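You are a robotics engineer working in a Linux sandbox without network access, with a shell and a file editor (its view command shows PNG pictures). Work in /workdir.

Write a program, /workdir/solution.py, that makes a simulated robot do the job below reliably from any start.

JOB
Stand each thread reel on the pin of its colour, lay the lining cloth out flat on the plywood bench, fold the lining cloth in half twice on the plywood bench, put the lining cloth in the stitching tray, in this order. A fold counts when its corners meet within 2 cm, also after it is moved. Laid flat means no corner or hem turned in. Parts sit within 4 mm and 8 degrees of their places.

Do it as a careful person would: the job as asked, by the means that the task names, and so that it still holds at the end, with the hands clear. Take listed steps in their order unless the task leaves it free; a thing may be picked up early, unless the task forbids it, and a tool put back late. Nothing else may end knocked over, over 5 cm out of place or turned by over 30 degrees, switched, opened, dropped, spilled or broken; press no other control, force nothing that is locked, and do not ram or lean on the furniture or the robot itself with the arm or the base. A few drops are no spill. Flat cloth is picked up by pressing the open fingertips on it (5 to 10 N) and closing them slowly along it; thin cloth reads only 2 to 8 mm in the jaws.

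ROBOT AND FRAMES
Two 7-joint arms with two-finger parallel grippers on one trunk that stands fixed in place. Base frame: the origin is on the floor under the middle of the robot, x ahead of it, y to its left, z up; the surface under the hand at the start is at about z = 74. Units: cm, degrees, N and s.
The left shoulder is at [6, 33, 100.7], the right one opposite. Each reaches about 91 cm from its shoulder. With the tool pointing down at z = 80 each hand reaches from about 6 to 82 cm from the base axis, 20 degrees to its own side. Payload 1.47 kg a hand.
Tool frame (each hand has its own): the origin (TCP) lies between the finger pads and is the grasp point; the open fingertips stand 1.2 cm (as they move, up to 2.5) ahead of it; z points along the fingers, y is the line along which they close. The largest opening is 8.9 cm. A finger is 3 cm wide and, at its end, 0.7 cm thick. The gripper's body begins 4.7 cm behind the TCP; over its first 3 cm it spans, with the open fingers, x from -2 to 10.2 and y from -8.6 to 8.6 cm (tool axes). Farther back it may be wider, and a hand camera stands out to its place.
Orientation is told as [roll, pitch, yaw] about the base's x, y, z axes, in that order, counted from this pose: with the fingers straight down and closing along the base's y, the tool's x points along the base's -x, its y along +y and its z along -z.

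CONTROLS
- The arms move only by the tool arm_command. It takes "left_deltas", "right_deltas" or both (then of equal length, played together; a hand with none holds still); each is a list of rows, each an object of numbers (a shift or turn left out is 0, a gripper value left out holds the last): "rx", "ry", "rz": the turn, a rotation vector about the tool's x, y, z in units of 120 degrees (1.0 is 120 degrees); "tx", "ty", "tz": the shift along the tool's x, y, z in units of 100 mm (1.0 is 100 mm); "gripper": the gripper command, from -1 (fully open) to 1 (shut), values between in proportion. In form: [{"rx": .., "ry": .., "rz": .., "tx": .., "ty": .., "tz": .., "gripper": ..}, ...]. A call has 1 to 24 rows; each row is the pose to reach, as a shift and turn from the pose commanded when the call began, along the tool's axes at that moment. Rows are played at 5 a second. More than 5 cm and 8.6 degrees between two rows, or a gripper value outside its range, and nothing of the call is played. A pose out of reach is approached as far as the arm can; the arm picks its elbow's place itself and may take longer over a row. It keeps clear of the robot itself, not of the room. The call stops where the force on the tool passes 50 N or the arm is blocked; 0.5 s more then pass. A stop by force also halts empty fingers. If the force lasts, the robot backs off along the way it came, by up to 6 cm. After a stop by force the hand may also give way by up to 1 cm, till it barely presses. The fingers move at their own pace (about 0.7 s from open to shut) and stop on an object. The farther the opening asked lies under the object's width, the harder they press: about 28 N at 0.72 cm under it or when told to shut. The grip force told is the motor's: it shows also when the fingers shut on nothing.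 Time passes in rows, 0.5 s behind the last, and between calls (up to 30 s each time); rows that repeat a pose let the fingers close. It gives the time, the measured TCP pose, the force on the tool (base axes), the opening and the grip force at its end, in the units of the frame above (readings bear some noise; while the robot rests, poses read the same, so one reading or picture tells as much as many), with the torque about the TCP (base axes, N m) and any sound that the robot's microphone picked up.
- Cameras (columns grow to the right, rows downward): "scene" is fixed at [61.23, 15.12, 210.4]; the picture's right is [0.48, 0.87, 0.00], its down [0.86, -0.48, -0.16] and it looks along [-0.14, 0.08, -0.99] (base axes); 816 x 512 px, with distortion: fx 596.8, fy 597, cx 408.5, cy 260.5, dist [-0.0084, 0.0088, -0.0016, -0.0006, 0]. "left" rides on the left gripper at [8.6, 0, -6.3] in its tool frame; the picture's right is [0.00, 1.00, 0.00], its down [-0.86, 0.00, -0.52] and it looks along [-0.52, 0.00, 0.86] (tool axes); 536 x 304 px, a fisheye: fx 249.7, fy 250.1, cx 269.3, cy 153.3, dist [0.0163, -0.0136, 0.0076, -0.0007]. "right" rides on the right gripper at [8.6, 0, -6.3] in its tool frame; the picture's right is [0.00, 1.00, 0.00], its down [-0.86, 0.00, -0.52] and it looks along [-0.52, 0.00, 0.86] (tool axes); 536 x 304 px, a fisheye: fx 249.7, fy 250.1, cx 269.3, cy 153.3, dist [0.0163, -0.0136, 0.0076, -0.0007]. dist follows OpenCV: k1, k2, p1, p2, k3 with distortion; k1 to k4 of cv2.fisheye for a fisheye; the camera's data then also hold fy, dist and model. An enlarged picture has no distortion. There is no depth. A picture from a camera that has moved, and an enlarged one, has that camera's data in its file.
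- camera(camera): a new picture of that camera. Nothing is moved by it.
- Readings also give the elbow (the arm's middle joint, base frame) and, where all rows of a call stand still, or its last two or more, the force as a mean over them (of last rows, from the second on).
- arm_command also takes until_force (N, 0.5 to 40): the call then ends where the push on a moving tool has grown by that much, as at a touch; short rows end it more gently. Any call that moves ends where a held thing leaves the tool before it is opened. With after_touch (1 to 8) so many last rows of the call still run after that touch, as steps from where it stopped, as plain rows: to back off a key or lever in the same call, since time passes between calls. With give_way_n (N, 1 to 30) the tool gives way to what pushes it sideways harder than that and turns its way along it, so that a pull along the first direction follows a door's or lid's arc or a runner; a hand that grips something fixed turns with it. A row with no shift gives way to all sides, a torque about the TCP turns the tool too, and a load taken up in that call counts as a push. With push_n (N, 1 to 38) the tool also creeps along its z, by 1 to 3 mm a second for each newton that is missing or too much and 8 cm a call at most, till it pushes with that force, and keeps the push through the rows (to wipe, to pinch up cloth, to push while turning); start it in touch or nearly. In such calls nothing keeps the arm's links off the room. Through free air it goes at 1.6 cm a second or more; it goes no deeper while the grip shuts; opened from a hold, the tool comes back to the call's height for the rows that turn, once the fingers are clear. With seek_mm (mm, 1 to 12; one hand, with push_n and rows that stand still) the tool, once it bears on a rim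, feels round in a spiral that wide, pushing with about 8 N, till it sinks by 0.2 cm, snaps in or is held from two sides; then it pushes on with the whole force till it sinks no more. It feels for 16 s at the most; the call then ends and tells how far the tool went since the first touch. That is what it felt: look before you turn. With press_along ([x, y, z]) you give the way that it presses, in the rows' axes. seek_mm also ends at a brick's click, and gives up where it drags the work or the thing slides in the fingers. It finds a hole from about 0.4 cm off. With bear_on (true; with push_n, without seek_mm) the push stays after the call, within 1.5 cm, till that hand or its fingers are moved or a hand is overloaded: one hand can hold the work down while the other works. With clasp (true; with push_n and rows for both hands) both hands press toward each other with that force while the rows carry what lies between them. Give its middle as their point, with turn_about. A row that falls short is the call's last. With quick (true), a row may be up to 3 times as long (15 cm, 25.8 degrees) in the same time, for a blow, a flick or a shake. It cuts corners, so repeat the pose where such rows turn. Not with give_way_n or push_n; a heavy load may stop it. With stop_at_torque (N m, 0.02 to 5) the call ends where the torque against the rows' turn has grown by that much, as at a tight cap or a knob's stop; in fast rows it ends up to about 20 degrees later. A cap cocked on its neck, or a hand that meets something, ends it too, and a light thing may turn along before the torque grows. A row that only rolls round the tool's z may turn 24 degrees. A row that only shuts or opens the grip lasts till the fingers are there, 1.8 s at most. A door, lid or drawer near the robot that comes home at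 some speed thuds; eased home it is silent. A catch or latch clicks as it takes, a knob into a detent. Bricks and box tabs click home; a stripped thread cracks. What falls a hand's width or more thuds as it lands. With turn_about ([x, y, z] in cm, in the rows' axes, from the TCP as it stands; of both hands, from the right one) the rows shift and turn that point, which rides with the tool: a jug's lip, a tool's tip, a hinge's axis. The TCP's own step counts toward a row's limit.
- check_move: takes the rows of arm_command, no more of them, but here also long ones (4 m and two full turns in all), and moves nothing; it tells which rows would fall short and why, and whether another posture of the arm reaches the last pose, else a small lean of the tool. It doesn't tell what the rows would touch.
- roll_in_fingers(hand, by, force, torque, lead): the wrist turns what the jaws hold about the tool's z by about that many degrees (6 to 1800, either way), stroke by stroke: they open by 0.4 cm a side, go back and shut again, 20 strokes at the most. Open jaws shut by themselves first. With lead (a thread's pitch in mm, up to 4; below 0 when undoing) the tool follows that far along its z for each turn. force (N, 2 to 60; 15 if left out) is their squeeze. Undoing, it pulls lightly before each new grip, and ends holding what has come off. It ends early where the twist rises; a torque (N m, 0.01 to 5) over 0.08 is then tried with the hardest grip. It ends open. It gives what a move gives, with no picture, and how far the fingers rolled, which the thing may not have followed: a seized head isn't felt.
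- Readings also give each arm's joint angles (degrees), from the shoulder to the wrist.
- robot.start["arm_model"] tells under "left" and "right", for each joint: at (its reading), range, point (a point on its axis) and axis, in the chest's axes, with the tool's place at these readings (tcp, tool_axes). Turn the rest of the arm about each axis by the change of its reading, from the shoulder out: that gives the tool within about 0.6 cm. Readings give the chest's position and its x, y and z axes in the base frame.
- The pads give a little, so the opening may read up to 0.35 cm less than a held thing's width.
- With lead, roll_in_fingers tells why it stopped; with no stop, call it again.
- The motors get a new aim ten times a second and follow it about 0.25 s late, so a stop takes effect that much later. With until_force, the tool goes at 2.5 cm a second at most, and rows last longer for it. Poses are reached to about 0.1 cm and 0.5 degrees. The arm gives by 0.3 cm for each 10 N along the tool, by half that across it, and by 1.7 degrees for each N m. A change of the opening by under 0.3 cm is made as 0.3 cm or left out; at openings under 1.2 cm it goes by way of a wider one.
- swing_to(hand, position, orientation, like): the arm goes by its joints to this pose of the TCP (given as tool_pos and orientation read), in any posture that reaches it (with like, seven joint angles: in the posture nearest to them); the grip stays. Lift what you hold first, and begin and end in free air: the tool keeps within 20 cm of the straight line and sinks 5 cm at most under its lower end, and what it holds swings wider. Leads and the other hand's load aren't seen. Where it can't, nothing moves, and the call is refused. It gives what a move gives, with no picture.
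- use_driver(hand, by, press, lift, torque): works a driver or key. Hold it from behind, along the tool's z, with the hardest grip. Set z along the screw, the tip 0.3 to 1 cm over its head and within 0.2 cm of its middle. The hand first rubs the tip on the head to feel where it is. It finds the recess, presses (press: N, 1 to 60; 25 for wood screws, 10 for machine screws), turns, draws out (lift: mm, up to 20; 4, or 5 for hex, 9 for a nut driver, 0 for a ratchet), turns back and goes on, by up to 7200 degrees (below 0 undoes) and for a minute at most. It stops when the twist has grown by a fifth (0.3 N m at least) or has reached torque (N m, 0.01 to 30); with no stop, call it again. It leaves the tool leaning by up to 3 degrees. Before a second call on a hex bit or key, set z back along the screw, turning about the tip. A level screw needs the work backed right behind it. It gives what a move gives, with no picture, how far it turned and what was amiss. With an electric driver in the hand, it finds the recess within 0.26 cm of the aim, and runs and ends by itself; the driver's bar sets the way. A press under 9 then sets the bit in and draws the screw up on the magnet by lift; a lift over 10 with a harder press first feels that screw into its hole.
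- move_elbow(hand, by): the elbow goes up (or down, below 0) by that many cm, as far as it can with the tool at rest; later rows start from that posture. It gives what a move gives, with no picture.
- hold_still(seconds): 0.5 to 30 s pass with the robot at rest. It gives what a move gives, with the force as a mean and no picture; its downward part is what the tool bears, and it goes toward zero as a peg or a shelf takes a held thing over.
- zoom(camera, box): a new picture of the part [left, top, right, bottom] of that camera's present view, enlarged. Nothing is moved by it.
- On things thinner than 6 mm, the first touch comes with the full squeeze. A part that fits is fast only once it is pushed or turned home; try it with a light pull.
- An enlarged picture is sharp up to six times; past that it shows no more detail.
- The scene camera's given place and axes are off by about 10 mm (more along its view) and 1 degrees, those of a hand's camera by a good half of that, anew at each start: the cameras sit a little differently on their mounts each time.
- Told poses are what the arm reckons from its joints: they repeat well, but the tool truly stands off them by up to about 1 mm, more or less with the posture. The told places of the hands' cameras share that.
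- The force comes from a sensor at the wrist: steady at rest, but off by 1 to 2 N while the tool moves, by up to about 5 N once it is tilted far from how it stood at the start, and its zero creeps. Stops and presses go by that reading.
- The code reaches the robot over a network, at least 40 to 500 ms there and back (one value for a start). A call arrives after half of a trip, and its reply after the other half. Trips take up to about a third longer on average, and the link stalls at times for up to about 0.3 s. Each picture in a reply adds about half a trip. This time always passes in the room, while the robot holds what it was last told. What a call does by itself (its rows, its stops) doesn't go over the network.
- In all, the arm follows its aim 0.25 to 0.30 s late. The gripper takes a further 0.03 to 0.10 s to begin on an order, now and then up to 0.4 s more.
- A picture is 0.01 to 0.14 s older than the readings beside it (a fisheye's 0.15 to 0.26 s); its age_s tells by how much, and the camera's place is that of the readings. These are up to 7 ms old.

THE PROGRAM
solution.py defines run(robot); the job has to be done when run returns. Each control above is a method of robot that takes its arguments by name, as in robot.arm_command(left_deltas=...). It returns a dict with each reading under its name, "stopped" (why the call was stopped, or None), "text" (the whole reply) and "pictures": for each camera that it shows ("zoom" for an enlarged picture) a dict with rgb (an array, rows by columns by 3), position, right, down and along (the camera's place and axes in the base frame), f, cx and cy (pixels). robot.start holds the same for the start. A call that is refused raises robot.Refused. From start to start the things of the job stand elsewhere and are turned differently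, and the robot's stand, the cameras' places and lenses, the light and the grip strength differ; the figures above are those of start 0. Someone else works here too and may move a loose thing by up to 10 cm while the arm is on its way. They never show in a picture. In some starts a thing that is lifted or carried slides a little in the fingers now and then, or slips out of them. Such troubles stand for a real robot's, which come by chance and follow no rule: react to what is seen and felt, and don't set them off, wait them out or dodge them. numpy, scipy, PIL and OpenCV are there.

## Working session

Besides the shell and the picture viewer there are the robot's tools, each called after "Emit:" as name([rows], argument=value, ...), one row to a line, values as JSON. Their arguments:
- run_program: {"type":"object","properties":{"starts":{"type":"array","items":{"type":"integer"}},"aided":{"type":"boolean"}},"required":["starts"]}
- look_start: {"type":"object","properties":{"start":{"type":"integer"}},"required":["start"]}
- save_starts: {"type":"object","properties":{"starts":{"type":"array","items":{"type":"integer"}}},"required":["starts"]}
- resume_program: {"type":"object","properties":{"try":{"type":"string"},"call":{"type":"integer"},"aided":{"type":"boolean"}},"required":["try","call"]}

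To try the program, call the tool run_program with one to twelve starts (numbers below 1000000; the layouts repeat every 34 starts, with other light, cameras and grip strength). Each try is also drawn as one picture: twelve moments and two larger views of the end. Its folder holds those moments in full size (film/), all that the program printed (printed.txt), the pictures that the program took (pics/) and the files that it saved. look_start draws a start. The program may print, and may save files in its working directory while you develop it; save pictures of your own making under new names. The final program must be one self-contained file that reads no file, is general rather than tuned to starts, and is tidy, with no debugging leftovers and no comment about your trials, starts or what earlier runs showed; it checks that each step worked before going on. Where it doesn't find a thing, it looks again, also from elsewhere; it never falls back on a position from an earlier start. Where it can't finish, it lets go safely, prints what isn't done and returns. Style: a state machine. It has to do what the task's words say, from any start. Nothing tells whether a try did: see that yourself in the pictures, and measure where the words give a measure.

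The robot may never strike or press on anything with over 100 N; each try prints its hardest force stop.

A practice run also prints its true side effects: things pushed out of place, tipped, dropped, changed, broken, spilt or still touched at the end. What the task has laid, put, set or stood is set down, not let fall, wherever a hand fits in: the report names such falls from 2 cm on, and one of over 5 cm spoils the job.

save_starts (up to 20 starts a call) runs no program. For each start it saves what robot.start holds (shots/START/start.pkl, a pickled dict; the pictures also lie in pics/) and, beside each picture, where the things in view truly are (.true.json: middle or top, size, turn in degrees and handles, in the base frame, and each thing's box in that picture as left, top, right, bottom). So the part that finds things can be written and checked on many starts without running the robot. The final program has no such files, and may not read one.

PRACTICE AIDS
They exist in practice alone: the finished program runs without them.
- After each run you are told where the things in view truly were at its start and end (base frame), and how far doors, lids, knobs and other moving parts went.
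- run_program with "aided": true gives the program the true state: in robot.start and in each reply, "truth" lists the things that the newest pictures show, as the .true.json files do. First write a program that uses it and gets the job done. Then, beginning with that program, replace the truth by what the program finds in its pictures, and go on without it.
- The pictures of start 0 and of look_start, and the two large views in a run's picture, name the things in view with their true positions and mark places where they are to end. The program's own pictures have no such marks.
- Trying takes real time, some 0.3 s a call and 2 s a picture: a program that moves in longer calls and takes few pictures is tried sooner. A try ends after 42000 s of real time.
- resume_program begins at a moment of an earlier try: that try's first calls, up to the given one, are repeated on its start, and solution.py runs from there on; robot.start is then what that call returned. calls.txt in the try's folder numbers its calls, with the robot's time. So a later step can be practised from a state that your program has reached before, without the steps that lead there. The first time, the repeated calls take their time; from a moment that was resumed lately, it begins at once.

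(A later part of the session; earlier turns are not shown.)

```bash
cd /workdir; cat src/z_main.py src/f_world.py src/e_outline.py
```

```text
# ---------------------------------------------------------------- the state machine

MOST_STATES, MOST_SETBACKS, MOST_SECONDS = 400, 40, 3000.0
CLOTH_STEPS = ("laid out flat", "folded once", "folded twice", "in the stitching tray")


class Job(ReelStates, ClothStates):
    """Each state does one step, checks it and returns the next state. A setback leads to the
    fallback state of the present part of the job."""

    def __init__(self, robot):
        self.body = Body(robot)
        self.place = Workplace(self.body)
        self.fallback = self.survey
        self.tries = Counter()
        self.colour = self.hand = self.tilt = self.spot = self.lying = None
        self.last_seen = at(self.place.corner + [25.0, 95.0], BENCH_Z)
        self.gripping, self.barred = False, []
        self.cloth = self.touch_up = self.toward_fold = self.routes = None
        self.holding = {}
        self.folds = self.cloth_steps = self.lifted_area = 0
        self.laid_away = False

    def run(self):
        state = self.survey
        for _ in range(MOST_STATES):
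            if not state or self.tries["setbacks"] > MOST_SETBACKS or self.body.readings["time_s"] > MOST_SECONDS:
                break
            try:
                state = self.enter(state)
            except (Setback, self.body.robot.Refused):
                self.tries["setbacks"] += 1
                state = self.fallback
        if state:
            self.give_up()
        for colour in set(COLOURS) - self.place.seated:
            print(f"Not done: the {colour} reel is not on its pin.")
        for step in CLOTH_STEPS[self.cloth_steps:]:
            print(f"Not done: the lining cloth is not {step}.")

    def enter(self, state):
        return state()

    def give_up(self):
        """Sets down what a hand holds and takes both hands up."""
        body = self.body
        holders = [self.hand] if self.gripping else list(self.holding)
        with suppress(Setback, body.robot.Refused):
            if holders:
                body.attempt({hand: body.pose(hand).at_height(BENCH_Z + 3.5) for hand in holders}, until_force=3)
            body.attempt({"open": dict.fromkeys(HANDS, PINCH_OPENING), "wait": 0.8})
            for hand in HANDS:
                body.withdraw(hand, TRAVEL_Z, self.place.furniture())


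def run(robot):
    Job(robot).run()


# ---------------------------------------------------------------- the workplace

HAND_CAMERA, HAND_CAMERA_AIM = np.array([8.6, 0.0, -6.3]), unit([-0.42, 0.0, 0.91])
TRAVEL_Z, SHELF_Z = 91.0, 116.0


class Workplace:
    """What is known of the bench and the things on it, and the ways to look at them."""

    def __init__(self, body):
        self.body = body
        pictures = body.robot.start["pictures"]
        self.cameras = {name: Camera(name, pictures[name]) for name in ("scene", *HANDS)}
        self.first_views = [self.view(name, pictures[name]) for name in self.cameras]
        self.corner = find_bench(self.first_views)
        self.doubt = 2.0
        self.tray = self.board = None
        self.standing, self.seated, self.heap = {}, set(), []
        self.parkings = {}

    @property
    def bounds(self):
        return self.corner, self.corner + [BENCH_DEPTH, BENCH_WIDTH]

    def pin(self, colour):
        return self.tray.place(PINS[COLOURS.index(colour)])

    def seat(self, colour):
        """Where the top of a reel is on its pin."""
        return at(self.pin(colour), SEATED_TOP_Z)

    def reel_tops(self, but=None):
        tops = {**self.standing, **{colour: self.seat(colour) for colour in self.seated}}
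        return [top for colour, top in tops.items() if colour != but]

    def ground(self, xy):
        """The height of what a reel stands on at a place."""
        if (np.abs(self.tray.local(xy)) < TRAY_HALF).all():
            return DISC_Z if self.tray.local(xy)[1] > PIN_ROW - 3.4 else TRAY_FLOOR_Z
        on_board = self.board and (np.abs(self.board.local(xy)) < BOARD_HALF).all()
        return BENCH_Z + BOARD_THICKNESS if on_board else BENCH_Z

    def furniture(self):
        """The walls along the bench's left and far edges, the shelf on struts over its far right
        corner, the robot's own stand and all that is behind it."""
        (_, right), (far, left) = self.bounds
        return [block((50.0, left + 50.3), (200.0, 50.0), rounding=self.doubt),
                block((far + 50.0, 0.0), (50.0, 200.0), rounding=self.doubt),
                block((far, right), (28.5, 35.0), 130.0, 113.5, rounding=self.doubt),
                *[block((far, right + aside), (out, 1.0), 130.0, low, rounding=self.doubt)
                  for aside in (3.2, 31.7) for out, low in ((8.0, 103.0), (15.0, 107.0), (22.0, 110.5))],
                block((4.0, 0.0), (11.5, 48.0), BENCH_Z + 0.1),
                block((-5.0, 0.0), rounding=3.0),
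                block((-67.0, 0.0), (50.0, 200.0))]

    def blocks(self, but=None):
        """All that the hands must keep off, but for one reel."""
        blocks = self.furniture() + self.heap
        blocks += [block(top, top=top[2], rounding=REEL_RADIUS) for top in self.reel_tops(but)]
        blocks += [block(pin, top=PIN_TOP_Z, rounding=0.3) for pin in self.tray.place(PINS)] + self.board_blocks()
        x, y = np.subtract(TRAY_HALF, 0.5)
        for middle, half in (((x, 0), (0, y)), ((-x, 0), (0, y)), ((0, -y), (x, 0)), ((0, y), (x, 0))):
            blocks.append(block(self.tray.place(middle), half, TRAY_RIM_Z, yaw=self.tray.yaw, rounding=0.5))
        return blocks + [block(self.pin("white"), (x, 3.4), DISC_Z, yaw=self.tray.yaw)]

    def board_blocks(self):
        board = self.board
        return [block(board.centre, BOARD_HALF, BENCH_Z + BOARD_THICKNESS, yaw=board.yaw)] if board else []

    def bare(self, points):
        """How far points of the bench are from its front edge, the tray and the board."""
        blocks = [block(self.tray.centre, TRAY_HALF, yaw=self.tray.yaw, rounding=0.5), *self.board_blocks()]
        return np.minimum(gaps(at(points, BENCH_Z / 2), blocks), points[..., 0] - self.corner[0])

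    def in_tray(self, points):
        return (np.abs(self.tray.local(points) - TRAY_BAY) < np.add(TRAY_BAY_HALF, 0.5)).all()

    def overall(self, height=86.0):
        """The furniture, and a layer over the whole bench that covers whatever may be on it."""
        return self.furniture() + [block(np.mean(self.bounds, 0), (BENCH_DEPTH / 2, BENCH_WIDTH / 2), height)]

    def go(self, route):
        self.body.travel(route, self.overall())

    def view(self, name, picture):
        body = self.body
        arms = [body.arm[h].balls(body.joints(h)[None], body.opening(h)) for h in HANDS]
        return View(self.cameras[name], picture, [ball for middles, radii in arms for ball in zip(middles[0], radii)])

    def look(self, name):
        return self.view(name, self.body.call("camera", camera=name)["pictures"][name])

    def look_closer(self, points):
        """An enlarged picture of the scene that covers some points."""
        whole = self.first_views[0]
        pixels = whole.pixels(points, anywhere=True).reshape(-1, 2)
        low = np.clip(pixels.min(0), 0, whole.size - 60)
        box = [int(v) for v in (*low, *np.clip(pixels.max(0), low + 60, whole.size))]
        return self.view("scene", self.body.call("zoom", camera="scene", box=box)["pictures"]["zoom"])

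    def nearer_hand(self, point):
        return min(HANDS, key=lambda hand: length(point[:2] - self.body.arm[hand].shoulder[:2]))

    def look_at(self, hand, target, turn=0.0, tilt=25.0, distance=28.0):
        """Points a hand's camera at a target, as nearly from the asked side as the arm can."""
        outward = self.body.arm[hand].outward(target)
        options = []
        for t, lean, far in itertools.product(range(-100, 101, 20), (0, 12, 25, 40, 55), (0, 5, 12)):
            pose = Pose.tilted(target, outward + t, lean)
            pose = pose.shifted(-pose.axes @ (HAND_CAMERA + (distance + far) * HAND_CAMERA_AIM))
            behind = max(0.0, self.corner[0] - pose.pos[0])
            options.append((abs(t - turn) + abs(lean - tilt) + 4 * far + 10 * behind, [pose]))
        self.go(self.body.best_route(hand, options, MAX_OPENING, self.overall()))
        return self.look(hand)

    def parking(self, hand):
        """A place on a hand's own side, out of the other's way and the scene camera's view."""
        if (hand, self.doubt) not in self.parkings:
            arm, options = self.body.arm[hand], []
            for facing, reach, z in itertools.product(range(-20, 61, 10), (25, 30, 36), (95, 101)):
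                pos = at(arm.shoulder[:2] + reach * way(SIDE[hand] * facing), z)
                options.append((2 * abs(reach - 30) - z / 3 - facing, [Pose.tilted(pos, SIDE[hand] * (facing - 15))]))
            lane = Grid(self.corner + [2.0, 20.0], self.corner + [50.0, 97.0], 1.5).points(BENCH_Z)

            def price(route):
                middles, radii = arm.balls(route.postures, PINCH_OPENING)
                view = View(self.cameras["scene"], self.first_views[0].picture, zip(middles[0], radii))
                return route.price + 3 * view.hidden(lane).sum()

            routes = self.body.routes(hand, options, MAX_OPENING, self.overall())
            self.parkings[hand, self.doubt] = min(routes, key=lambda route: (route.room < 0, price(route)))
        return self.parkings[hand, self.doubt]

    def park(self, hand):
        route = self.parking(hand)
        if length(self.body.pose(hand).pos - route.keys[0].pos) > 1.0:
            self.go(route)

    def loose_tops(self, view, reach=200.0):
        """The reel tops over the bench in a view but for those at the pins, which a pin on a pale disc may feign."""
        low, high = np.clip(view.position[:2] + [[-reach], [reach]], *self.bounds)
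        pins = self.tray.place(PINS)
        return [(top, colour) for top, colour in find_reel_tops(view, low - 1.0, high + 1.0)
                if length(pins - view.slid(top, DISC_Z)[:2]).min() > DISC_RADIUS
                and length(pins - view.slid(top, SEATED_TOP_Z)[:2]).min() > REEL_RADIUS]

    def calibrate(self, views):
        """Adjusts the cameras and the places of tray and reels till all their lines of sight meet."""
        tops = [(view, top, colour) for view in views for top, colour in self.loose_tops(view)]
        named = [(top, colour) for view, top, colour in tops if colour and length(top - view.position) < 70.0]
        reels = {colour: np.median([top for top, c in named if c == colour], 0) for _, colour in named}
        sightings = []
        for view in views:
            tray = find_tray(view, self.tray.centre - 30.0, self.tray.centre + 30.0)
            seen = {COLOURS.index(colour): disc for colour, disc in (find_discs(view, tray) if tray else {}).items()}
            for k, guess in enumerate(reels.values(), len(PINS)):
                near = min((top for v, top, _ in tops if v is view), key=lambda t: length(t - guess), default=guess + 9)
                if length(near - guess) < (4.5 if view.camera.name == "scene" else 3.0):
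                    seen[k] = near
            if seen:
                sightings.append((view, list(seen), view.pixels(list(seen.values()), anywhere=True)))
        doubts = np.concatenate([camera.doubt for camera in self.cameras.values()])

        def misses(unknowns, heights, height_doubt, tolerance):
            errors, tray, places = np.split(unknowns, [len(doubts), len(doubts) + 3])
            for camera, error in zip(self.cameras.values(), errors.reshape(3, -1)):
                camera.error = error
            self.tray, self.standing = Frame(tray[:2], tray[2]), dict(zip(reels, places.reshape(-1, 3)))
            marks = np.vstack([at(self.tray.place(PINS), DISC_Z), places.reshape(-1, 3)])
            off = np.vstack([view.pixels(marks[seen], anywhere=True) - pixels for view, seen, pixels in sightings]) / 0.5
            off /= np.sqrt(1 + length(off) / tolerance + (length(off) / (3 * tolerance)) ** 2)[:, None]
            return np.concatenate([errors / doubts, (places[2::3] - heights) / height_doubt, off.ravel()])

        unknowns = np.concatenate([0 * doubts, self.tray.centre, [self.tray.yaw], *reels.values()])
        for height_doubt, tolerance in ((0.5, 20.0), (0.03, 3.0)):
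            heights = np.array([self.ground(self.standing.get(c, reels[c])) + REEL_HEIGHT for c in reels])
            unknowns = least_squares(misses, unknowns, args=(heights, height_doubt, tolerance), max_nfev=10).x
            misses(unknowns, heights, height_doubt, tolerance)
            self.board = find_board([v for v in views if v.camera.name != "right"], *self.bounds, self.tray)
        self.corner, self.doubt = find_bench(self.first_views + views[-1:]), 0.0

    def fit_tray(self, middles):
        """Moves the tray so that its pins are under the middles of their colours."""
        if middles:
            own = np.array([PINS[COLOURS.index(colour)] for colour in middles])
            seen = np.array(list(middles.values()))[:, :2]
            yaw = bearing((own[:, 0] - own[:, 0].mean()) @ seen) if len(middles) > 2 else self.tray.yaw
            self.tray = Frame(seen.mean(0) - Frame(np.zeros(2), yaw).place(own.mean(0)), yaw)

    def note_tray(self, view):
        """Brings the tray's place up to date. Returns the free discs and the seated tops that show."""
        def marks(tray):
            tops = find_seated(view, tray)
            discs = {c: middle for c, middle in find_discs(view, tray).items() if c not in self.seated | set(tops)}
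            return len(discs) + len(tops), tray, discs, tops

        found = marks(self.tray)
        if found[0] < 3:
            middle = self.pin("white")
            rough = find_tray(view, middle - 28.0, middle + 28.0, self.seated, self.tray.yaw + np.arange(-60, 61, 2))
            found = max(found, marks(rough or self.tray), key=lambda option: option[0])
        _, self.tray, discs, tops = found
        self.fit_tray({**discs, **tops})
        return discs, tops

    def note_reels(self, view):
        """Brings the places of the standing reels in a hand's view up to date. Returns their colours."""
        seen = set()
        for top, colour in self.loose_tops(view, 26.0):
            z = self.ground(top) + REEL_HEIGHT
            if gaps(at(top, BENCH_Z), self.heap) > 2.0 or top[2] < z + 0.7:
                top = view.slid(top, z)
            lost = set(COLOURS) - self.seated - set(self.standing)
            known = [c for c, old in self.standing.items() if length((top - old)[:2]) < 2.4]
            if known and colour not in lost:
                colour = known[0]
            elif len(lost) == 1 and not colour:
                colour, = lost
            if colour and colour not in self.seated | seen:
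                self.standing = {c: old for c, old in self.standing.items() if c not in known} | {colour: top}
                seen.add(colour)
        return seen

    def note_heap(self, view):
        """Covers the cloth with blocks that grow higher toward its middle."""
        grid = Grid(*self.bounds, 0.5)
        inside = ndimage.distance_transform_edt(largest_patch(cloth_share(view.tones_at(grid.points(76.0))) > 0.5))
        cells = np.argwhere(inside[::7, ::7] > 1) * 7
        self.heap = [block(grid.place(cell), top=min(83.0, 77.5 + 0.6 * inside[tuple(cell)]), rounding=2.0)
                     for cell in cells]

    def cloth_outline(self):
        """The cloth as the scene camera sees it, or a hand's where the shelf is in the way."""
        for hand in HANDS:
            self.park(hand)
        grid = Grid(self.bounds[0] - 4.0, self.bounds[1], 0.5)
        points = grid.points(BENCH_Z)
        scene = self.look("scene")
        self.note_tray(scene)
        points = points[largest_patch(cloth_share(scene.tones_at(points)) > 0.5)]
        if not len(points):
            raise Setback("the lining cloth is not to be seen")
        around, middle = points[::5, None] + at(4.0 * spokes(8), 0.0), points.mean(0)
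        z = self.ground(middle) + CLOTH_THICKNESS
        if self.in_tray(middle) and gaps(scene.slid(around, SHELF_Z), self.furniture()).min() < 0:
            bay = at(self.tray.place(TRAY_BAY), z)
            return Outline(self.look_at(self.nearer_hand(bay), bay, tilt=12.0, distance=38.0), bay - 26.0, bay + 26.0, z)
        return Outline(self.look_closer(around), points.min(0) - 4.0, points.max(0) + 4.0, z)


# ---------------------------------------------------------------- seeing the cloth

def cloth_share(seen):
    """From 0 beside the red cloth to 1 on it; a half on its edge."""
    return np.nan_to_num(np.clip(seen[..., 1] / 0.84, 0, 1) * (seen[..., 2] < 0.17 + 0.25 * seen[..., 1]))


def largest_patch(mask):
    labels, count = ndimage.label(ndimage.binary_opening(mask, iterations=2))
    if not count:
        return labels > 0
    patch = labels == 1 + np.bincount(labels.ravel())[1:].argmax()
    return ndimage.binary_fill_holes(ndimage.binary_dilation(patch, iterations=3, mask=mask))


def fit_line(points):
    """A point of the line through points, its way from first to last, and how far they stray from it."""
    middle = points.mean(0)
    _, spread, axes = np.linalg.svd(points - middle, full_matrices=False)
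    return middle, axes[0] * np.sign(axes[0] @ (points[-1] - points[0]) + 1e-9), spread[1] / math.sqrt(len(points))


def crossing(a, a_way, b, b_way):
    return a + a_way * ((b - a) @ across(b_way)) / (a_way @ across(b_way) + 1e-9)


@dataclass
class Tip:
    """A point of the cloth's outline that juts out. ways: along the outline, ahead and back.
    corner: where these would meet. quality: from 0 to 1, how much it looks like a free corner of the cloth."""
    index: int
    point: np.ndarray
    ways: tuple
    corner: np.ndarray
    quality: float


class Outline:
    """The cloth as a view shows it in the plan. rim: points around it, anticlockwise, STEP apart."""

    STEP = 0.25

    def __init__(self, view, low, high, z=BENCH_Z + CLOTH_THICKNESS):
        self.grid = Grid(low, high, 0.125)
        seen = cv2.GaussianBlur(np.nan_to_num(view.tones_at(self.grid.points(z))), (0, 0), 0.8)
        self.mask = largest_patch(cloth_share(seen) > 0.5)
        self.area = self.mask.sum() * self.grid.cell ** 2
        if self.area < 60.0:
            raise Setback("the lining cloth is not to be seen")
        contours, _ = cv2.findContours(self.mask.astype(np.uint8), cv2.RETR_EXTERNAL, cv2.CHAIN_APPROX_NONE)
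        rim = ndimage.gaussian_filter1d(self.grid.place(max(contours, key=len)[:, 0, ::-1]), 1.0, axis=0, mode="wrap")
        run = np.concatenate([[0.0], np.cumsum(length(np.diff(rim, axis=0)))])
        self.rim = np.column_stack([np.interp(np.arange(0.0, run[-1], self.STEP), run, line) for line in rim.T])
        self.depth = ndimage.distance_transform_edt(self.mask) * self.grid.cell
        lightness = seen[..., 0]
        self.creases = np.abs(cv2.GaussianBlur(lightness, (0, 0), 1.0) - cv2.GaussianBlur(lightness, (0, 0), 3.0))

    @property
    def inner_edges(self):
        """The points well inside the rim where a hem or a sharp fold shows."""
        return self.grid.place(np.argwhere((self.creases > 0.03) & (self.depth > 2.0)))

    def turned_back(self):
        return len(self.inner_edges) * self.grid.cell ** 2 > 6.0

    def stretch(self, index, start, end):
        """The rim's points between two distances along it from a point."""
        steps = np.linspace(start, end, round(abs(end - start) / self.STEP) + 1) / self.STEP
        return self.rim[(index + np.round(steps).astype(int)) % len(self.rim)]

    @cached_property
    def tips(self):
        ahead, back = unit(np.roll(self.rim, -8, 0) - self.rim), unit(self.rim - np.roll(self.rim, 8, 0))
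        turn = np.degrees(np.arctan2((across(back.T).T * ahead).sum(1), (back * ahead).sum(1)))
        return [self.tip(k) for k in np.flatnonzero((turn > 30) & (turn == ndimage.maximum_filter1d(turn, 21, mode="wrap")))]

    def tip(self, index):
        (a, ahead, a_stray), (b, back, b_stray) = (fit_line(self.stretch(index, 0.75 * s, 5.0 * s)) for s in (1, -1))
        point = self.rim[index]
        angle = (bearing(back) - bearing(ahead)) % 360
        corner = crossing(a, ahead, b, back)
        blunt = length(corner - point)
        inside = point + Grid((0.0, 0.0), (6.0, 6.0), 0.25).points(0.0)[..., :2] @ np.array([ahead, back])
        inside = inside[self.grid.read(self.depth, inside) > 0.9]
        creased = np.mean(self.grid.read(self.creases, inside) > 0.02) if len(inside) else 1.0
        quality = (np.interp(angle, (15, 50, 78, 100, 125, 160), (0.5, 0.8, 1.0, 1.0, 0.3, 0.1))
                   * np.interp(blunt, (0.4, 1.2), (1.0, 0.5))
                   * np.interp(a_stray + b_stray, (0.08, 0.3), (1.0, 0.6))
                   * np.interp(creased, (0.02, 0.3), (1.0, 0.6)))
        return Tip(index, point, (ahead, back), corner if blunt < 1.5 else point, float(quality))

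    def worth(self, a, b):
        """How likely it is that the cloth falls open when it hangs from two tips: most of all if
        a whole edge runs from the one to the other."""
        apart = length(a.point - b.point)
        run = self.STEP * min((a.index - b.index) % len(self.rim), (b.index - a.index) % len(self.rim))
        whole = max(np.interp(run - side, (-9.0, -1.0, 1.0, 5.0), (0.0, 1.0, 1.0, 0.0)) * weight
                    for side, weight in zip(CLOTH_SIDES, (1.0, 0.85)))
        straight = np.interp(apart / run, (0.82, 0.95, 0.99), (0.0, 0.8, 1.0))
        return (a.quality + b.quality + min(a.quality, b.quality)) * (0.4 + whole * straight) * min(apart / 32.0, 1.0)

    @cached_property
    def corners(self):
        """Those of the four-sided figure that fits the rim, anticlockwise."""
        corners = cv2.boxPoints(cv2.minAreaRect(self.rim.astype(np.float32))).astype(float)
        for tolerance in (3.0, 1.0):
            sides = []
            for a, b in zip(corners, np.roll(corners, -1, 0)):
                along, off = Frame(a, bearing(b - a)).local(self.rim).T
                near = (np.abs(off) < tolerance) & (along > tolerance) & (along < length(b - a) - tolerance)
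                sides.append(fit_line(self.rim[near])[:2] if near.sum() > 20 else (a, unit(b - a)))
            corners = np.array([crossing(*sides[k - 1], *sides[k]) for k in range(4)])
        return corners

    @property
    def sides(self):
        return length(np.roll(self.corners, -1, 0) - self.corners)

    @property
    def unevenness(self):
        """How far the rim and its four-sided figure are apart at the most."""
        figure = self.corners.astype(np.float32)
        return max(max(abs(cv2.pointPolygonTest(figure, tuple(point), True)) for point in self.rim[::2]),
                   length(self.rim[:, None] - self.corners).min(0).max())
```

```bash
cd /workdir; cat src/a_head.py src/c_body.py
```

```text
import itertools
import math
from collections import Counter
from contextlib import suppress
from dataclasses import dataclass, replace
from functools import cached_property

import cv2
import numpy as np
from scipy import ndimage
from scipy.optimize import least_squares
from scipy.spatial.transform import Rotation

HANDS = ("left", "right")
SIDE = {"left": 1.0, "right": -1.0}
OTHER = {"left": "right", "right": "left"}
UP = np.array([0.0, 0.0, 1.0])
MAX_OPENING = 8.9

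# Sizes of the things of the job, in cm.
BENCH_Z, BENCH_DEPTH, BENCH_WIDTH = 74.0, 79.0, 116.5
BOARD_HALF, BOARD_THICKNESS = (15.0, 4.0), 0.9
REEL_RADIUS, REEL_HEIGHT, BORE_RADIUS = 1.5, 5.6, 0.46
TRAY_HALF, TRAY_RIM_Z, TRAY_FLOOR_Z = (14.0, 19.0), 77.5, 74.5
TRAY_BAY, TRAY_BAY_HALF = (0.0, -3.5), (13.0, 14.5)
BAY_TO_OUTSIDE = (14.0, 22.5, 14.0, 15.5)  # the second is over the pins
PIN_ROW, PIN_SPACING, PIN_TOP_Z = 14.7, 5.4, 79.5
DISC_RADIUS, DISC_Z = 2.2, 76.0
SEATED_TOP_Z = DISC_Z + REEL_HEIGHT
CLOTH_SIDES, CLOTH_THICKNESS = (37.1, 43.0), 0.2
COLOURS = ("pink", "black", "white", "blue", "yellow")


def unit(v):
    v = np.asarray(v, float)
    return v / np.maximum(np.linalg.norm(v, axis=-1, keepdims=True), 1e-9)


def length(v):
    return np.linalg.norm(np.asarray(v, float), axis=-1)


def wrap(angle):
    return (angle + 180.0) % 360.0 - 180.0


def bearing(v):
    return math.degrees(math.atan2(v[1], v[0]))


def way(angle):
    return np.array([math.cos(math.radians(angle)), math.sin(math.radians(angle))])


def across(v):
    return np.array([-v[1], v[0]])


def at(xy, z):
    """Points of the plan, put at a height."""
    xy = np.asarray(xy, float)[..., :2]
    return np.concatenate([xy, np.broadcast_to(np.asarray(z, float)[..., None], xy.shape[:-1] + (1,))], -1)


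def turning(vector):
    """The matrix of a rotation vector in degrees."""
    return cv2.Rodrigues(np.radians(np.asarray(vector, float)))[0]


def spokes(count):
    angles = np.arange(count) * 2 * np.pi / count
    return np.column_stack([np.cos(angles), np.sin(angles)])


# ---------------------------------------------------------------- motion

SWIVELS = (0.0, -25.0, 25.0)


class Setback(Exception):
    """A step has not gone as planned; the state machine looks again and decides anew."""


class NoWay(Setback):
    """An arm can't get where it should; it has touched nothing."""


def block(centre, half=(0.0, 0.0), top=300.0, bottom=0.0, yaw=0.0, rounding=0.0):
    """An upright obstacle: a box in the plan, grown by rounding."""
    return [centre[0], centre[1], *half, *way(yaw), rounding, bottom, top]


def gaps(points, blocks):
    """The distance of each point from the nearest block; below zero inside."""
    nearest = np.full(points.shape[:-1], np.inf)
    for x, y, half_x, half_y, c, s, rounding, bottom, top in blocks:
        dx, dy = points[..., 0] - x, points[..., 1] - y
        a, b = np.abs(c * dx + s * dy) - half_x, np.abs(c * dy - s * dx) - half_y
        side = np.hypot(np.maximum(a, 0), np.maximum(b, 0)) + np.minimum(np.maximum(a, b), 0) - rounding
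        over = np.maximum(points[..., 2] - top, bottom - points[..., 2])
        gap = np.hypot(np.maximum(side, 0), np.maximum(over, 0)) + np.minimum(np.maximum(side, over), 0)
        nearest = np.minimum(nearest, gap)
    return nearest


def apart(balls, other_balls):
    """The room to spare between the balls of the two arms, for each pair of postures."""
    (middles, radii), (others, other_radii) = balls, other_balls
    squares = (np.square(middles).sum(2)[:, :, None] + np.square(others).sum(2)[:, None]
               - 2 * middles @ others.transpose(0, 2, 1))
    return (np.sqrt(np.maximum(squares, 0)) - radii[:, None] - other_radii).min((1, 2)) - 2.0


def between(keys, counts):
    """The poses along key poses, so many to each leg."""
    return [a.blend(b, k / n) for a, b, n in zip(keys, keys[1:], counts) for k in range(1, n + 1)]


def steps_needed(a, b, shift, turn):
    turned = abs(b.heading - a.heading) + length(np.subtract(b.lean, a.lean))
    return max(1, math.ceil(max(length(b.pos - a.pos) / shift, turned / turn)))


def leg_counts(options):
    """How many poses each leg needs to be checked at, whichever of the options is taken."""
    return np.max([[steps_needed(a, b, 4.0, 12.0) for a, b in zip(keys, keys[1:])]
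                   for _, keys, *_ in options], 0).astype(int)


@dataclass
class Route:
    """Key poses for a hand, the postures along them, and the least room to spare in cm."""
    hand: str
    keys: list
    postures: np.ndarray
    room: float
    cost: float
    note: object = None

    @property
    def price(self):
        return self.cost + 40 * max(0.0, 1.0 - self.room)


def total_price(routes):
    return sum(route.price for route in routes)


class Body:
    """The two arms: their readings, and moves that keep clear of the blocks around them."""

    MARGINS = np.repeat([2.0, 0.7, 0.1], [len(ARM_BALLS), len(HAND_BALLS), 2 * len(FINGER_BALLS)])

    def __init__(self, robot):
        self.robot = robot
        self.readings = dict(robot.start)
        self.arm = {h: Arm(h, robot.start["chest position"]) for h in HANDS}

    def call(self, control, **arguments):
        reply = getattr(self.robot, control)(**arguments)
        self.readings.update(reply)
        return reply

    @staticmethod
    def check(reply):
        if reply["stopped"]:
            raise Setback(reply["stopped"])

    def opening(self, hand):
        return self.readings[hand + "_width"]

    def force(self, hand):
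        return np.array(self.readings[hand + "_ft_force"])

    def joints(self, hand):
        return np.array(self.readings[hand + "_joint angles"], float)

    def pose(self, hand):
        """The measured pose; its heading is unwound as the wrist joint is."""
        turn = Rotation.from_euler("xyz", self.readings[hand + "_orientation"], degrees=True)
        pose = Pose.from_axes(self.readings[hand + "_tool_pos"], turn.as_matrix() * [-1.0, 1.0, -1.0])
        return self.arm[hand].unwound(pose, self.joints(hand)[6])

    # Planning.

    def room(self, hand, postures, opening, blocks, other=None):
        """For each posture, the room to spare among blocks and beside the other arm's postures."""
        middles, radii = self.arm[hand].balls(postures.reshape(-1, 7), opening)
        spare = gaps(middles, blocks) - radii - self.MARGINS
        solid = len(ARM_BALLS) + len(HAND_BALLS)
        above = middles[:, :solid, 2] - BENCH_Z - (radii + self.MARGINS)[:solid]
        hand_and_upper_arm = ((middles[:, len(ARM_BALLS):], radii[len(ARM_BALLS):]), (middles[:, :UPPER_ARM], radii[:UPPER_ARM]))
        room = np.min([spare.min(1), above.min(1), apart(*hand_and_upper_arm) + 1.0], 0)
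        if other is not None:
            room = np.minimum(room, apart((middles, radii), self.arm[OTHER[hand]].balls(other.reshape(-1, 7), opening)))
        return room.reshape(postures.shape[:-1])

    def routes(self, hand, options, opening, blocks, other=None, counts=None, onward=False):
        """The routes for those options that a hand can follow, from any posture or onward from its
        present one. An option is a cost, a list of key poses and perhaps a note."""
        arm = self.arm[hand]
        if onward:
            swivels, first = np.zeros(len(options)), np.tile(self.joints(hand), (len(options), 1))
        else:
            swivels = np.repeat(SWIVELS, len(options))
            first, reached = arm.solve([option[1][0] for option in options] * len(SWIVELS), swivels)
            options = list(itertools.compress(options * len(SWIVELS), reached))
            swivels, first = swivels[reached], first[reached]
        if not options:
            return []
        counts = leg_counts(options) if counts is None else counts
        postures, kept = arm.follow(first, [between(option[1], counts) for option in options])
        if not kept.any():
            return []
        rooms = self.room(hand, postures[kept], opening, blocks, other).min(1)
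        return [Route(hand, options[k][1], postures[k], room, options[k][0] + abs(swivels[k]) / 10, *options[k][2:])
                for k, room in zip(np.flatnonzero(kept), rooms)]

    def clear_route(self, hand, options, opening, blocks, **how):
        """The cheapest route with room to spare, or None."""
        options = sorted(options, key=lambda option: option[0])
        for first in range(0, len(options), 40):
            routes = [r for r in self.routes(hand, options[first:first + 40], opening, blocks, **how) if r.room > 0]
            if routes:
                return min(routes, key=lambda route: route.price)
        return None

    def best_route(self, hand, options, opening, blocks):
        """The same beside the other arm as it stands; there has to be one."""
        route = self.clear_route(hand, options, opening, blocks, other=self.joints(OTHER[hand]))
        if route is None:
            raise NoWay(f"no clear route for the {hand} hand")
        return route

    def routes_together(self, options, opening, blocks, **how):
        """The cheapest routes that hands can follow in step, given options for each; none if there are none."""
        counts = leg_counts(itertools.chain(*options.values()))
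        choices = []
        for hand in sorted(options, reverse=True):
            choices.append([route for route in self.routes(hand, options[hand], opening, blocks, counts=counts, **how)
                            if route.room > 0])
            if not choices[-1]:
                return []
        balls = {id(route): self.arm[route.hand].balls(route.postures, opening) for route in itertools.chain(*choices)}
        for routes in sorted(itertools.product(*choices), key=total_price)[:400]:
            first = routes[0]
            if all(apart(balls[id(first)], balls[id(route)]).min() > 0 for route in routes[1:]):
                return list(routes)
        return []

    def swing_room(self, hand, starts, ends, blocks):
        """The room to spare along swings between postures."""
        shares = np.linspace(0.0, 1.0, 17)[:, None]
        postures = starts[:, None] * (1 - shares) + ends[:, None] * shares
        return self.room(hand, postures, self.opening(hand), blocks, self.joints(OTHER[hand]))

    # Moving.

    def swing(self, hand, posture, splits=3):
        """Goes to a posture by the joints, in parts if the tool would stray far from a straight line."""
        arm = self.arm[hand]
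        postures = np.linspace(self.joints(hand), posture, 9)
        pos, axes = arm.tool(*arm.links(postures))
        strays = length(pos - np.linspace(pos[0], pos[-1], 9)).max() > 19 or pos[:, 2].min() < pos[::8, 2].min() - 4
        if not (strays and splits):
            orientation = Rotation.from_matrix(axes[-1] * [-1.0, 1.0, -1.0]).as_euler("xyz", degrees=True)
            try:
                return self.check(self.call("swing_to", hand=hand, position=pos[-1].tolist(),
                                            orientation=orientation.tolist(), like=posture.tolist()))
            except self.robot.Refused as refusal:
                if not splits:
                    raise NoWay(str(refusal)) from refusal
        self.swing(hand, postures[4], splits - 1)
        return self.swing(hand, posture, splits - 1)

    def travel(self, route, blocks):
        """Swings a hand to the beginning of a route, by way of another posture if need be."""
        hand, arm = route.hand, self.arm[route.hand]
        start, end = self.joints(hand)[None], route.postures[:1]
        direct = self.swing_room(hand, start, end, blocks)[0]
        needed = min(direct[0] - 0.5, direct[-1] - 0.5, 0.0)
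        if direct.min() < needed:
            here, there = self.pose(hand), route.keys[0]
            poses = [here.blend(there, t).shifted([ahead, aside, up]) for aside in (0.0, -12.0)
                     for ahead in (0.0, 10.0, -12.0) for up in (4.0, 10.0, -5.0, 18.0) for t in (0.5, 0.0, 1.0)]
            stops, reached = arm.solve(poses * len(SWIVELS), np.repeat(SWIVELS, len(poses)))
            followed, kept = arm.follow(start.repeat(len(poses), 0), [between([here, pose], [8]) for pose in poses])
            stops, reached = np.vstack([stops, followed[:, -1]]), np.concatenate([reached, kept])
            room = np.minimum(self.swing_room(hand, start, stops, blocks), self.swing_room(hand, stops, end, blocks))
            room = np.where(reached, np.minimum(room.min(1), needed), -np.inf)
            if max(room.max(), direct.min()) < needed - 1.0:
                raise NoWay(f"no clear way for the {hand} arm")
            if room.max() > direct.min():
                self.swing(hand, stops[room.argmax()])
        self.swing(hand, end[0])

    def raise_elbow(self, hand):
        """Brings an elbow that has drifted aside back up; the tool stays where it is."""
        if abs(self.joints(hand)[2]) > 25.0:
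            with suppress(self.robot.Refused):
                self.call("move_elbow", hand=hand, by=12.0)

    def withdraw(self, hand, height, blocks):
        """Takes a hand up to a height, by the way that leaves most room."""
        here = self.pose(hand)
        ends = [here.at_height(max(height, here.pos[2])).shifted(by) for by in [(0.0, 0.0), *5.0 * spokes(8)]]
        starts = np.tile(self.joints(hand), (len(ends), 1))
        postures, kept = self.arm[hand].follow(starts, [between([here, end], [6]) for end in ends])
        room = self.room(hand, postures, self.opening(hand), blocks, self.joints(OTHER[hand]))
        self.attempt({hand: ends[np.argmax(np.minimum(room, 0.0).mean(1) + kept)]}, speed=12.0)

    def play(self, tracks, aims=None, **options):
        """Plays lists of (pose, opening), a list for each hand, and returns the last reply. Hands
        that press on something go on from the aims that they were last given."""
        count = len(next(iter(tracks.values())))
        aims = aims or {h: self.pose(h) for h in tracks}
        for first in range(0, count, 24):
            rows = {h + "_deltas": self.rows(t[first - 1][0] if first else aims[h], t[first:first + 24])
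                    for h, t in tracks.items()}
            reply = self.call("arm_command", **rows, **options)
            if reply["stopped"]:
                break
        return reply

    @staticmethod
    def rows(now, track):
        back = now.axes.T
        rows = []
        for pose, opening in track:
            shift = back @ (pose.pos - now.pos) / 10.0
            turn = Rotation.from_matrix(back @ pose.axes).as_rotvec(degrees=True) / 120.0
            row = dict(zip(("tx", "ty", "tz", "rx", "ry", "rz"), map(float, (*shift, *turn))))
            if opening is not None:
                row["gripper"] = float(np.clip(1.0 - 2.0 * opening / MAX_OPENING, -1.0, 1.0))
            rows.append(row)
        return rows

    def attempt(self, *legs, speed=22.0, **options):
        """Goes through legs and returns the last reply. A leg maps hands to poses and may hold
        "speed" (cm/s), "open" (hands to openings) and "wait" (seconds at its end)."""
        hands = [h for h in HANDS if any(h in leg or h in leg.get("open", {}) for leg in legs)]
        last = {h: self.pose(h) for h in hands}
        tracks = {h: [] for h in hands}
        for leg in legs:
            goal = {h: leg.get(h, last[h]) for h in hands}
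            count = max(steps_needed(last[h], goal[h], leg.get("speed", speed) / 5.0, 7.5) for h in hands)
            for h in hands:
                poses = between([last[h], goal[h]], [count]) + [goal[h]] * round(5 * leg.get("wait", 0))
                tracks[h] += [(pose, leg.get("open", {}).get(h)) for pose in poses]
            last = goal
        return self.play(tracks, **options)

    def move(self, *legs, **options):
        """The same for a move that must not be stopped."""
        self.check(self.attempt(*legs, **options))
```

```bash
cd /workdir; sed -n 276,291p src/h_cloth.py; echo ----; cat exp/dbg.py; echo ----; cat exp/x12.py; echo ----; cat exp/u1.py; echo ----; cat exp/quick.py; echo ---; cat dev/z.sh; cat dev/last.sh; tail -30 exp/res.py | cut -c1-200
```

```text
        """The poses to lower a hanging cloth by runs and heights to a goal, so that it trails out behind, and to leave it."""
        *high, low, down = [at(goal + run * back, BENCH_Z + height) for run, height in runs]
        poses = [self.body.arm[hand].reaching(point, turn.heading, turn.lean) for point in high]
        turn = turn.leaning(lean * back)
        opened = turn.touching(down - at((opening / 2 - 0.75) * back, 0.0), opening)
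        return poses + [turn.touching(low), turn.touching(down), opened, opened.at_height(TRAVEL_Z)]

    def trail_down(self, routes, speed):
        """Follows routes that end by trailing, till the fingers are down."""
        *hung, touch, drag, low, down, _, _ = legs(routes, 2)
        self.body.move(*hung, {"wait": 1.0}, speed=1.4 * speed)
        self.body.move(touch, drag, low, speed=speed)
        self.body.move(down, until_force=TOUCH)

    # Laying it out.

----


import time as _time, json as _json, traceback as _tb
np.set_printoptions(precision=2,suppress=True,linewidth=200)
_t0=_time.time()
_log=open('log.txt','w')
_n=[0]
LIMIT=[3300,900]
class _Watchdog(BaseException): pass
_states=[0]; _cloth=[0]
def log(*a,**k): print(*a,file=_log,flush=True,**k)
def truth(b,name): return [t for t in b.readings.get('truth',[]) if t['name']==name]
def cloth_truth(b):
    c=truth(b,'lining cloth')
    return c[0] if c else None
_jl=open('joints.jsonl','w')
_call=Body.call
def _logged(self,control,**a):
    if _time.time()-_t0>LIMIT[0] or _n[0]>LIMIT[1]:
        log('WATCHDOG'); raise _Watchdog()
    _n[0]+=1; before={h:self.joints(h) for h in HANDS}
    try: r=_call(self,control,**a)
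    except self.robot.Refused as e:
        log(f'  #{_n[0]} REFUSED',e); raise
    _jl.write(_json.dumps({'n':_n[0],'control':control,'args':a,**{k:v for k,v in r.items() if k not in('pictures',)}})+'\n'); _jl.flush()
    if control in('camera','zoom'):
        log(f"  #{_n[0]} {control} {a['camera']}")
        for p in r['pictures'].values(): p['n']=_n[0]
        return r
    s=f"  #{_n[0]} [{r.get('time_s',0):.1f}s real {_time.time()-_t0:.0f} cpu {_time.process_time():.0f}] {control[:5]} { {k:v for k,v in a.items() if isinstance(v,(int,float))} or ''}"
    for h in HANDS:
        if h+'_deltas' in a or a.get('hand')==h:
            p=self.pose(h); s+=f" {h[0].upper()} {p.pos} h{p.heading:.0f} l{np.round(p.lean)} w{self.opening(h)} F{self.force(h)} T{np.round(np.array(r[h+'_wrist_torque'])@p.axes,2)}"
            if 'like' in a: s+=f" dq {np.abs(self.joints(h)-before[h]).max():.0f} off {np.abs(self.joints(h)-a['like']).max():.1f}"
    log(s)
    ex=[l for l in r['text'].split('\n') if not l.startswith(('left_','right_','chest','time_s','left joints','right joints','taken','stops so far','hardest'))]
    if ex: log('       ',' '.join(ex)[:260])
    c=cloth_truth(self)
    if c and _cloth[0] and control=='arm_command': log('      C',' '.join(','.join(map(str,p)) for p in c['own_corners']),c['lies_open'],c['top_z'])
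    return r
Body.call=_logged
_enter=Job.enter
def _entered(self,state):
    _states[0]+=1
    if _states[0]>600 or _time.time()-_t0>LIMIT[0]:
        log('WATCHDOG'); raise _Watchdog()
    log('STATE',state.__name__,*([self.colour,self.hand,self.tilt,self.spot] if 'reel' in state.__name__ else []))
    try: nxt=_enter(self,state)
    except (Setback,self.body.robot.Refused) as e:
        log('SETBACK',e); raise
    except Exception:
        log('CRASH',_tb.format_exc()); raise
    if state.__name__=='begin_cloth': _cloth[0]=1
    if state.__name__=='look_at_cloth':
        o=self.cloth; c=cloth_truth(self.body)
        log(f'  LOOK #{_n[0]} area {o.area:.0f} sides {o.sides} uneven {o.unevenness:.1f} folds {self.cloth_steps-1 if self.cloth_steps else None} stuck {self.tries["stuck"]}',c and (c['lies_open'],c['own_corners']))
    if state.__name__ in('survey','begin_cloth'):
        p=self.place
        for c in p.cameras.values(): log('CAM',c.name,c.error)
        log('PLACE',p.corner,p.tray,p.board,p.standing)
        _json.dump({'cams':{c.name:[c.error.tolist(),c.wood.tolist()] for c in p.cameras.values()},'corner':p.corner.tolist(),'tray':[*p.tray.centre,p.tray.yaw],'board':p.board and [*p.board.centre,p.board.yaw]},open('calib.json','w'))
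    if state.__name__=='find_reel': log('  LYING',self.lying,self.place.standing.get(self.colour))
    if self.body.readings.get('truth') and 'reel' in state.__name__ and state.__name__ not in('choose_reel','plan_reel'):
        log('  TRUTH',[(*t['centre'],t['tilt']) for t in truth(self.body,'thread reel')])
    return nxt
Job.enter=_entered
_pinch=Job.pinch
def _pinched(self,grips):
    _pinch(self,grips)
    for h,(p,t) in grips.items(): log(f'  PINCH {h} spot {p.spot} in {bearing(p.sweep):.0f} ridge {not p.anchored} open {p.opening} F {p.force} h{t.heading:.0f} lean {np.round(t.lean)} -> w {self.body.opening(h)}')
Job.pinch=_pinched
_trail=Job.trail_down
def _trailed(self,routes,speed):
    r=routes[0]; d=r.keys[-3].tips-r.keys[-7].tips
    log(f'  TRAIL hands {len(routes)} dir {bearing(d):.0f} run {length(d[:2]):.0f}',*[f'{r.hand} {r.keys[-3].tips} h{r.keys[-3].heading:.0f} l{np.round(r.keys[-3].lean)}' for r in routes])
    _trail(self,routes,speed)
Job.trail_down=_trailed
_run=run
def run(robot):
    try: _run(robot)
    except _Watchdog: print('WATCHDOG')
----

LIMIT[:]=[2600,3000]
_look=Job.look_at_cloth
def _look2(self):
    n=_look(self); log('  MISFIT',*[f'{self.misfit(k):.2f}' for k in range(3)],f'bare {self.place.bare(self.cloth.rim).min():.1f}')
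    if n is None: log('DONE'); raise _Watchdog()
    return n
_look2.__name__='look_at_cloth'
Job.look_at_cloth=_look2
P['gates']=(1.0,1.4,1.5,2.0)
MOST_SECONDS=9000
----
def experiment(name,j):
    P['gates']=(1.,2.,3.,3.); P.update(Q); P.update(Q.get(name,{}))
    j.cloth=j.place.cloth_outline(); j.folds=1 if j.cloth.area>600 else 2
    if j.folds==2:
        C=CT(j)[:,:2].mean(0); M=side_middles(j.cloth.corners); k=int(np.argmax(j.cloth.sides[:2]+j.cloth.sides[2:])); d=unit(M[k]-M[k+2]); j.toward_fold=d*np.sign(d@(M.mean(0)-C))
    nxt=look(j,'start')
    for n in range(Q.get('steps',9)):
        if nxt is None or nxt==j.lift_cloth: break
        tag=nxt.__name__; nxt=j.enter(nxt)
        if nxt==j.look_at_cloth: nxt=look(j,tag)
----

# practice only: stand the loose reels aside instead of pinning them
def _choose(self):
    p=self.place
    for c in COLOURS:
        if self.tries[c]<8 and (c not in p.standing or p.standing[c][1]<p.board.centre[1]-5):
            self.colour=c; self.tries[c]+=1
            if c not in p.standing: return self.find_reel
            for tilt in GRIP_TILTS:
                if not self.reel_route('left',p.standing[c],tilt,REEL_OPENING): continue
                for x in (52,58,46,64,40):
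                    s=at([x,p.board.centre[1]+10],79.6)
                    if min(length(s[:2]-t[:2]) for t in p.standing.values())>5 and self.reel_route('left',s,tilt,REEL_OPENING):
                        self.hand,self.tilt,self.spot='left',tilt,s; return self.take_reel
            return self.choose_reel
    return self.begin_cloth
_choose.__name__='choose_reel'
Job.choose_reel=_choose
---
#!/bin/bash
cd /workdir; echo "Q=dict($2)" > exp/q.py; ./build.sh exp/dbg.py exp/res.py exp/wlib.py exp/slib.py exp/q.py exp/$1.py
#!/bin/bash
cd /workdir; d=$(ls -d runs/* | tail -1); echo $d $(date +%H:%M); grep -E "PINCH|LOOK|SETB|CRASH|Error|NOTE" $d/log.txt | sed -E 's/(uneven \S+ folds \S+).*/\1/' | cut -c1-230 | uniq | tail -${1:-12}; cp $d/sheet.png tmp/a.png
MOMENTS['074_start5:216']={'cams': {'scene': [[0.07368781446741858, -0.3595487007710693, -0.5987874752417756, 0.11489562728034729, 0.022894358193211426, -0.07769147635853808, -0.3276561250592184], [4.
MOMENTS['074_start32:203']={'cams': {'scene': [[0.277321978345881, 0.06489311372100348, -0.18080779937544644, 0.7050039121823751, 0.1612905022180133, 0.3469699459719965, -0.17061666056348562], [4.9054
class _Proxy:
    def __init__(s,r,start): s._r,s.start=r,start
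    def __getattr__(s,k): return getattr(s._r,k)
def resumed(robot):
    st=dict(robot.start); st.update(robot.hold_still(seconds=.5)); pics={}
    for c in('left','right','scene'):
        r=robot.camera(camera=c); pics[c]=r['pictures'][c]
    st['pictures']=pics; st['truth']=r.get('truth',[])
    name=Q.get('m') or min(MOMENTS,key=lambda k:abs(MOMENTS[k]['t']+2-st['time_s'])); M=MOMENTS[name]; log('MOMENT',name,st['time_s'])
    global find_bench,_t0
    _t0=_time.time()
    fb=find_bench; find_bench=lambda v:np.array(M['corner'])
    j=Job(_Proxy(robot,st)); p=j.place; find_bench=fb
    for c,(e,w) in M['cams'].items(): p.cameras[c].error=np.array(e); p.cameras[c].wood=np.array(w,np.float32)
    p.doubt=0.; p.tray=Frame(np.array(M['tray'][:2]),M['tray'][2]); p.board=M['board'] and Frame(np.array(M['board'][:2]),M['board'][2])
    for t in truth(j.body,'stitching tray'):
        if 'centre' in t and length(np.array(t['centre'][:2])-p.tray.centre)>1.5: log('TRAY MOVED',t)
    for c,t in zip(COLOURS,truth(j.body,'thread reel')):
        if t['centre'][2]>78.5: p.seated=set(COLOURS)
        else: p.standing[c]=np.array(t['centre'])+[0,0,2.8]
    _json.dump({k:v for k,v in M.items() if k!='t'},open('calib.json','w'))
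    j.begin_cloth(); _cloth[0]=1
    return name,j
def CT(j): return np.array(cloth_truth(j.body)['own_corners'])
def run(robot):
    try: experiment(*resumed(robot))
    except _Watchdog: print('WATCHDOG')
    except Exception: log('CRASH',_tb.format_exc()); print(_tb.format_exc()[-600:])
```

```bash
cd /workdir; grep -n "def find_board" -A32 src/e_find.py; grep -n "board" src/g_reels.py; ls runs/074* | head -20; grep -h "MISFIT" -B1 runs/074*/start12/log.txt 2>/dev/null | cut -c1-200 | head -30; cat dev/seq.py
```

```text
62:def find_board(views, low, high, tray):
63-    """The reel board: a strip a little darker than the wood around it. None if it isn't seen."""
64-    grid = Grid(low, high, 0.5)
65-    off_tray = (np.abs(tray.local(grid.points(0.0))) - TRAY_HALF).max(-1) > 5.0
66-    slopes = 0.0
67-    for view in views:
68-        seen = view.tones_at(grid.points(BENCH_Z + BOARD_THICKNESS))
69-        brown = ndimage.binary_erosion(off_tray & (length(seen[..., 1:]) < 0.14))
70-        lightness = cv2.GaussianBlur(np.nan_to_num(seen[..., 0]), (0, 0), 1.0)
71-        slopes = slopes + np.clip(np.gradient(lightness), -0.04, 0.04) * brown / len(views)
72-    cells = Grid((-18.0, -18.0), (18.1, 18.1), grid.cell).points(0.0)
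73-    best, found = 0.008, None
74-    for yaw in np.arange(0.0, 180.0, 3.0):
75-        frame = Frame(np.zeros(2), yaw)
76-        inside = np.clip(0.5 + (BOARD_HALF - np.abs(frame.local(cells))).min(-1) / grid.cell, 0, 1)
77-        rims = np.gradient(-inside)
78-        score = sum(cv2.filter2D(s, -1, r) for s, r in zip(slopes, rims)) / np.hypot(*rims).sum()
79-        if score.max() > best:
80-            best, found = score.max(), Frame(grid.place(np.unravel_index(score.argmax(), score.shape)), yaw)
81-    return found
82-
83-
84-PINS = np.array([[(k - 2) * PIN_SPACING, PIN_ROW] for k in range(len(COLOURS))])
85-
86-
87-def find_tray(view, low, high, seated=(), yaws=range(0, 360, 2)):
88-    """The tray, roughly, by the row of coloured discs under its pins and the tops of the reels
89-    that are seated on them. None if it isn't seen."""
90-    grid = Grid(low, high, 0.4)
91-    points = grid.points(DISC_Z)
92-    seen = view.tones_at(points)
93-    capped = np.zeros(grid.shape)
94-    for top, _ in find_reel_tops(view, low, high) if seated else []:
83:        if place.board:
84:            blocks.append(block(place.board.centre, BOARD_HALF, yaw=place.board.yaw))
runs/074_start12:
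calib.json
calls.txt
film
film.png
joints.jsonl
log.txt
pics
printed.txt
solution.py

runs/074_start18:
calib.json
calls.txt
film
film.png
joints.jsonl
log.txt
pics
printed.txt
import sys,re,glob,numpy as np
N={'lift_cloth':'Li','lay_cloth':'La','fold_once':'F1','fold_again':'F2','draw_back':'B','recover_cloth':'rec','pat_corners':'pat','square_up':'sq','push_to_edge':'P','put_in_tray':'T'}
def spread(C,n):
    D=np.linalg.norm(C[:,None,:]-C[None],axis=2)
    return min(max(D[0,1],D[2,3]),max(D[0,3],D[1,2])) if n==1 else D.max()
for d in sorted(glob.glob(f'/workdir/runs/{sys.argv[1]}_start*'),key=lambda d:int(d.split('start')[-1])):
    if len(sys.argv)>2 and d.split('start')[-1] not in sys.argv[2:]: continue
    o=[];on=0;look=None
    for l in open(d+'/log.txt'):
        if l.startswith('STATE begin_cloth') or l.startswith('MOMENT'): on=1
        if not on: continue
        if l.startswith('STATE'):
            n=l.split()[1]
            if n not in('look_at_cloth','begin_cloth'): o.append(N.get(n,n))
        elif l.startswith('  MISFIT'): mis=[float(v) for v in l.split()[1:4]]
        elif l.startswith('  PINCH') and o and o[-1][:2] in('F1','F2','T') : o[-1]+=' w'+l.split()[-1]
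        elif l.startswith('  LOOK'):
            m=re.search(r'#(\d+) area (\d+) .*uneven (\S+) folds (\S+) stuck \d+ (.*)',l); t=eval(m[5]); a=int(m[2]); k=0 if a>1000 else 1 if a>620 else 2
            s=f'[#{m[1]} {a}'+(f' m{mis[k]:.1f}' if mis[k]<5 else '')
            if t and mis[k]<5 and k: s+=f' S{spread(np.array(t[1]),k):.1f}'
            o.append(s+']')
        elif l.startswith(('SETBACK','CRASH')): o.append('!'+l.strip()[8:40])
        elif l.startswith('DONE'): o.append('DONE')
    print(d.split('start')[-1],' '.join(o).replace('Li La','L'))
```

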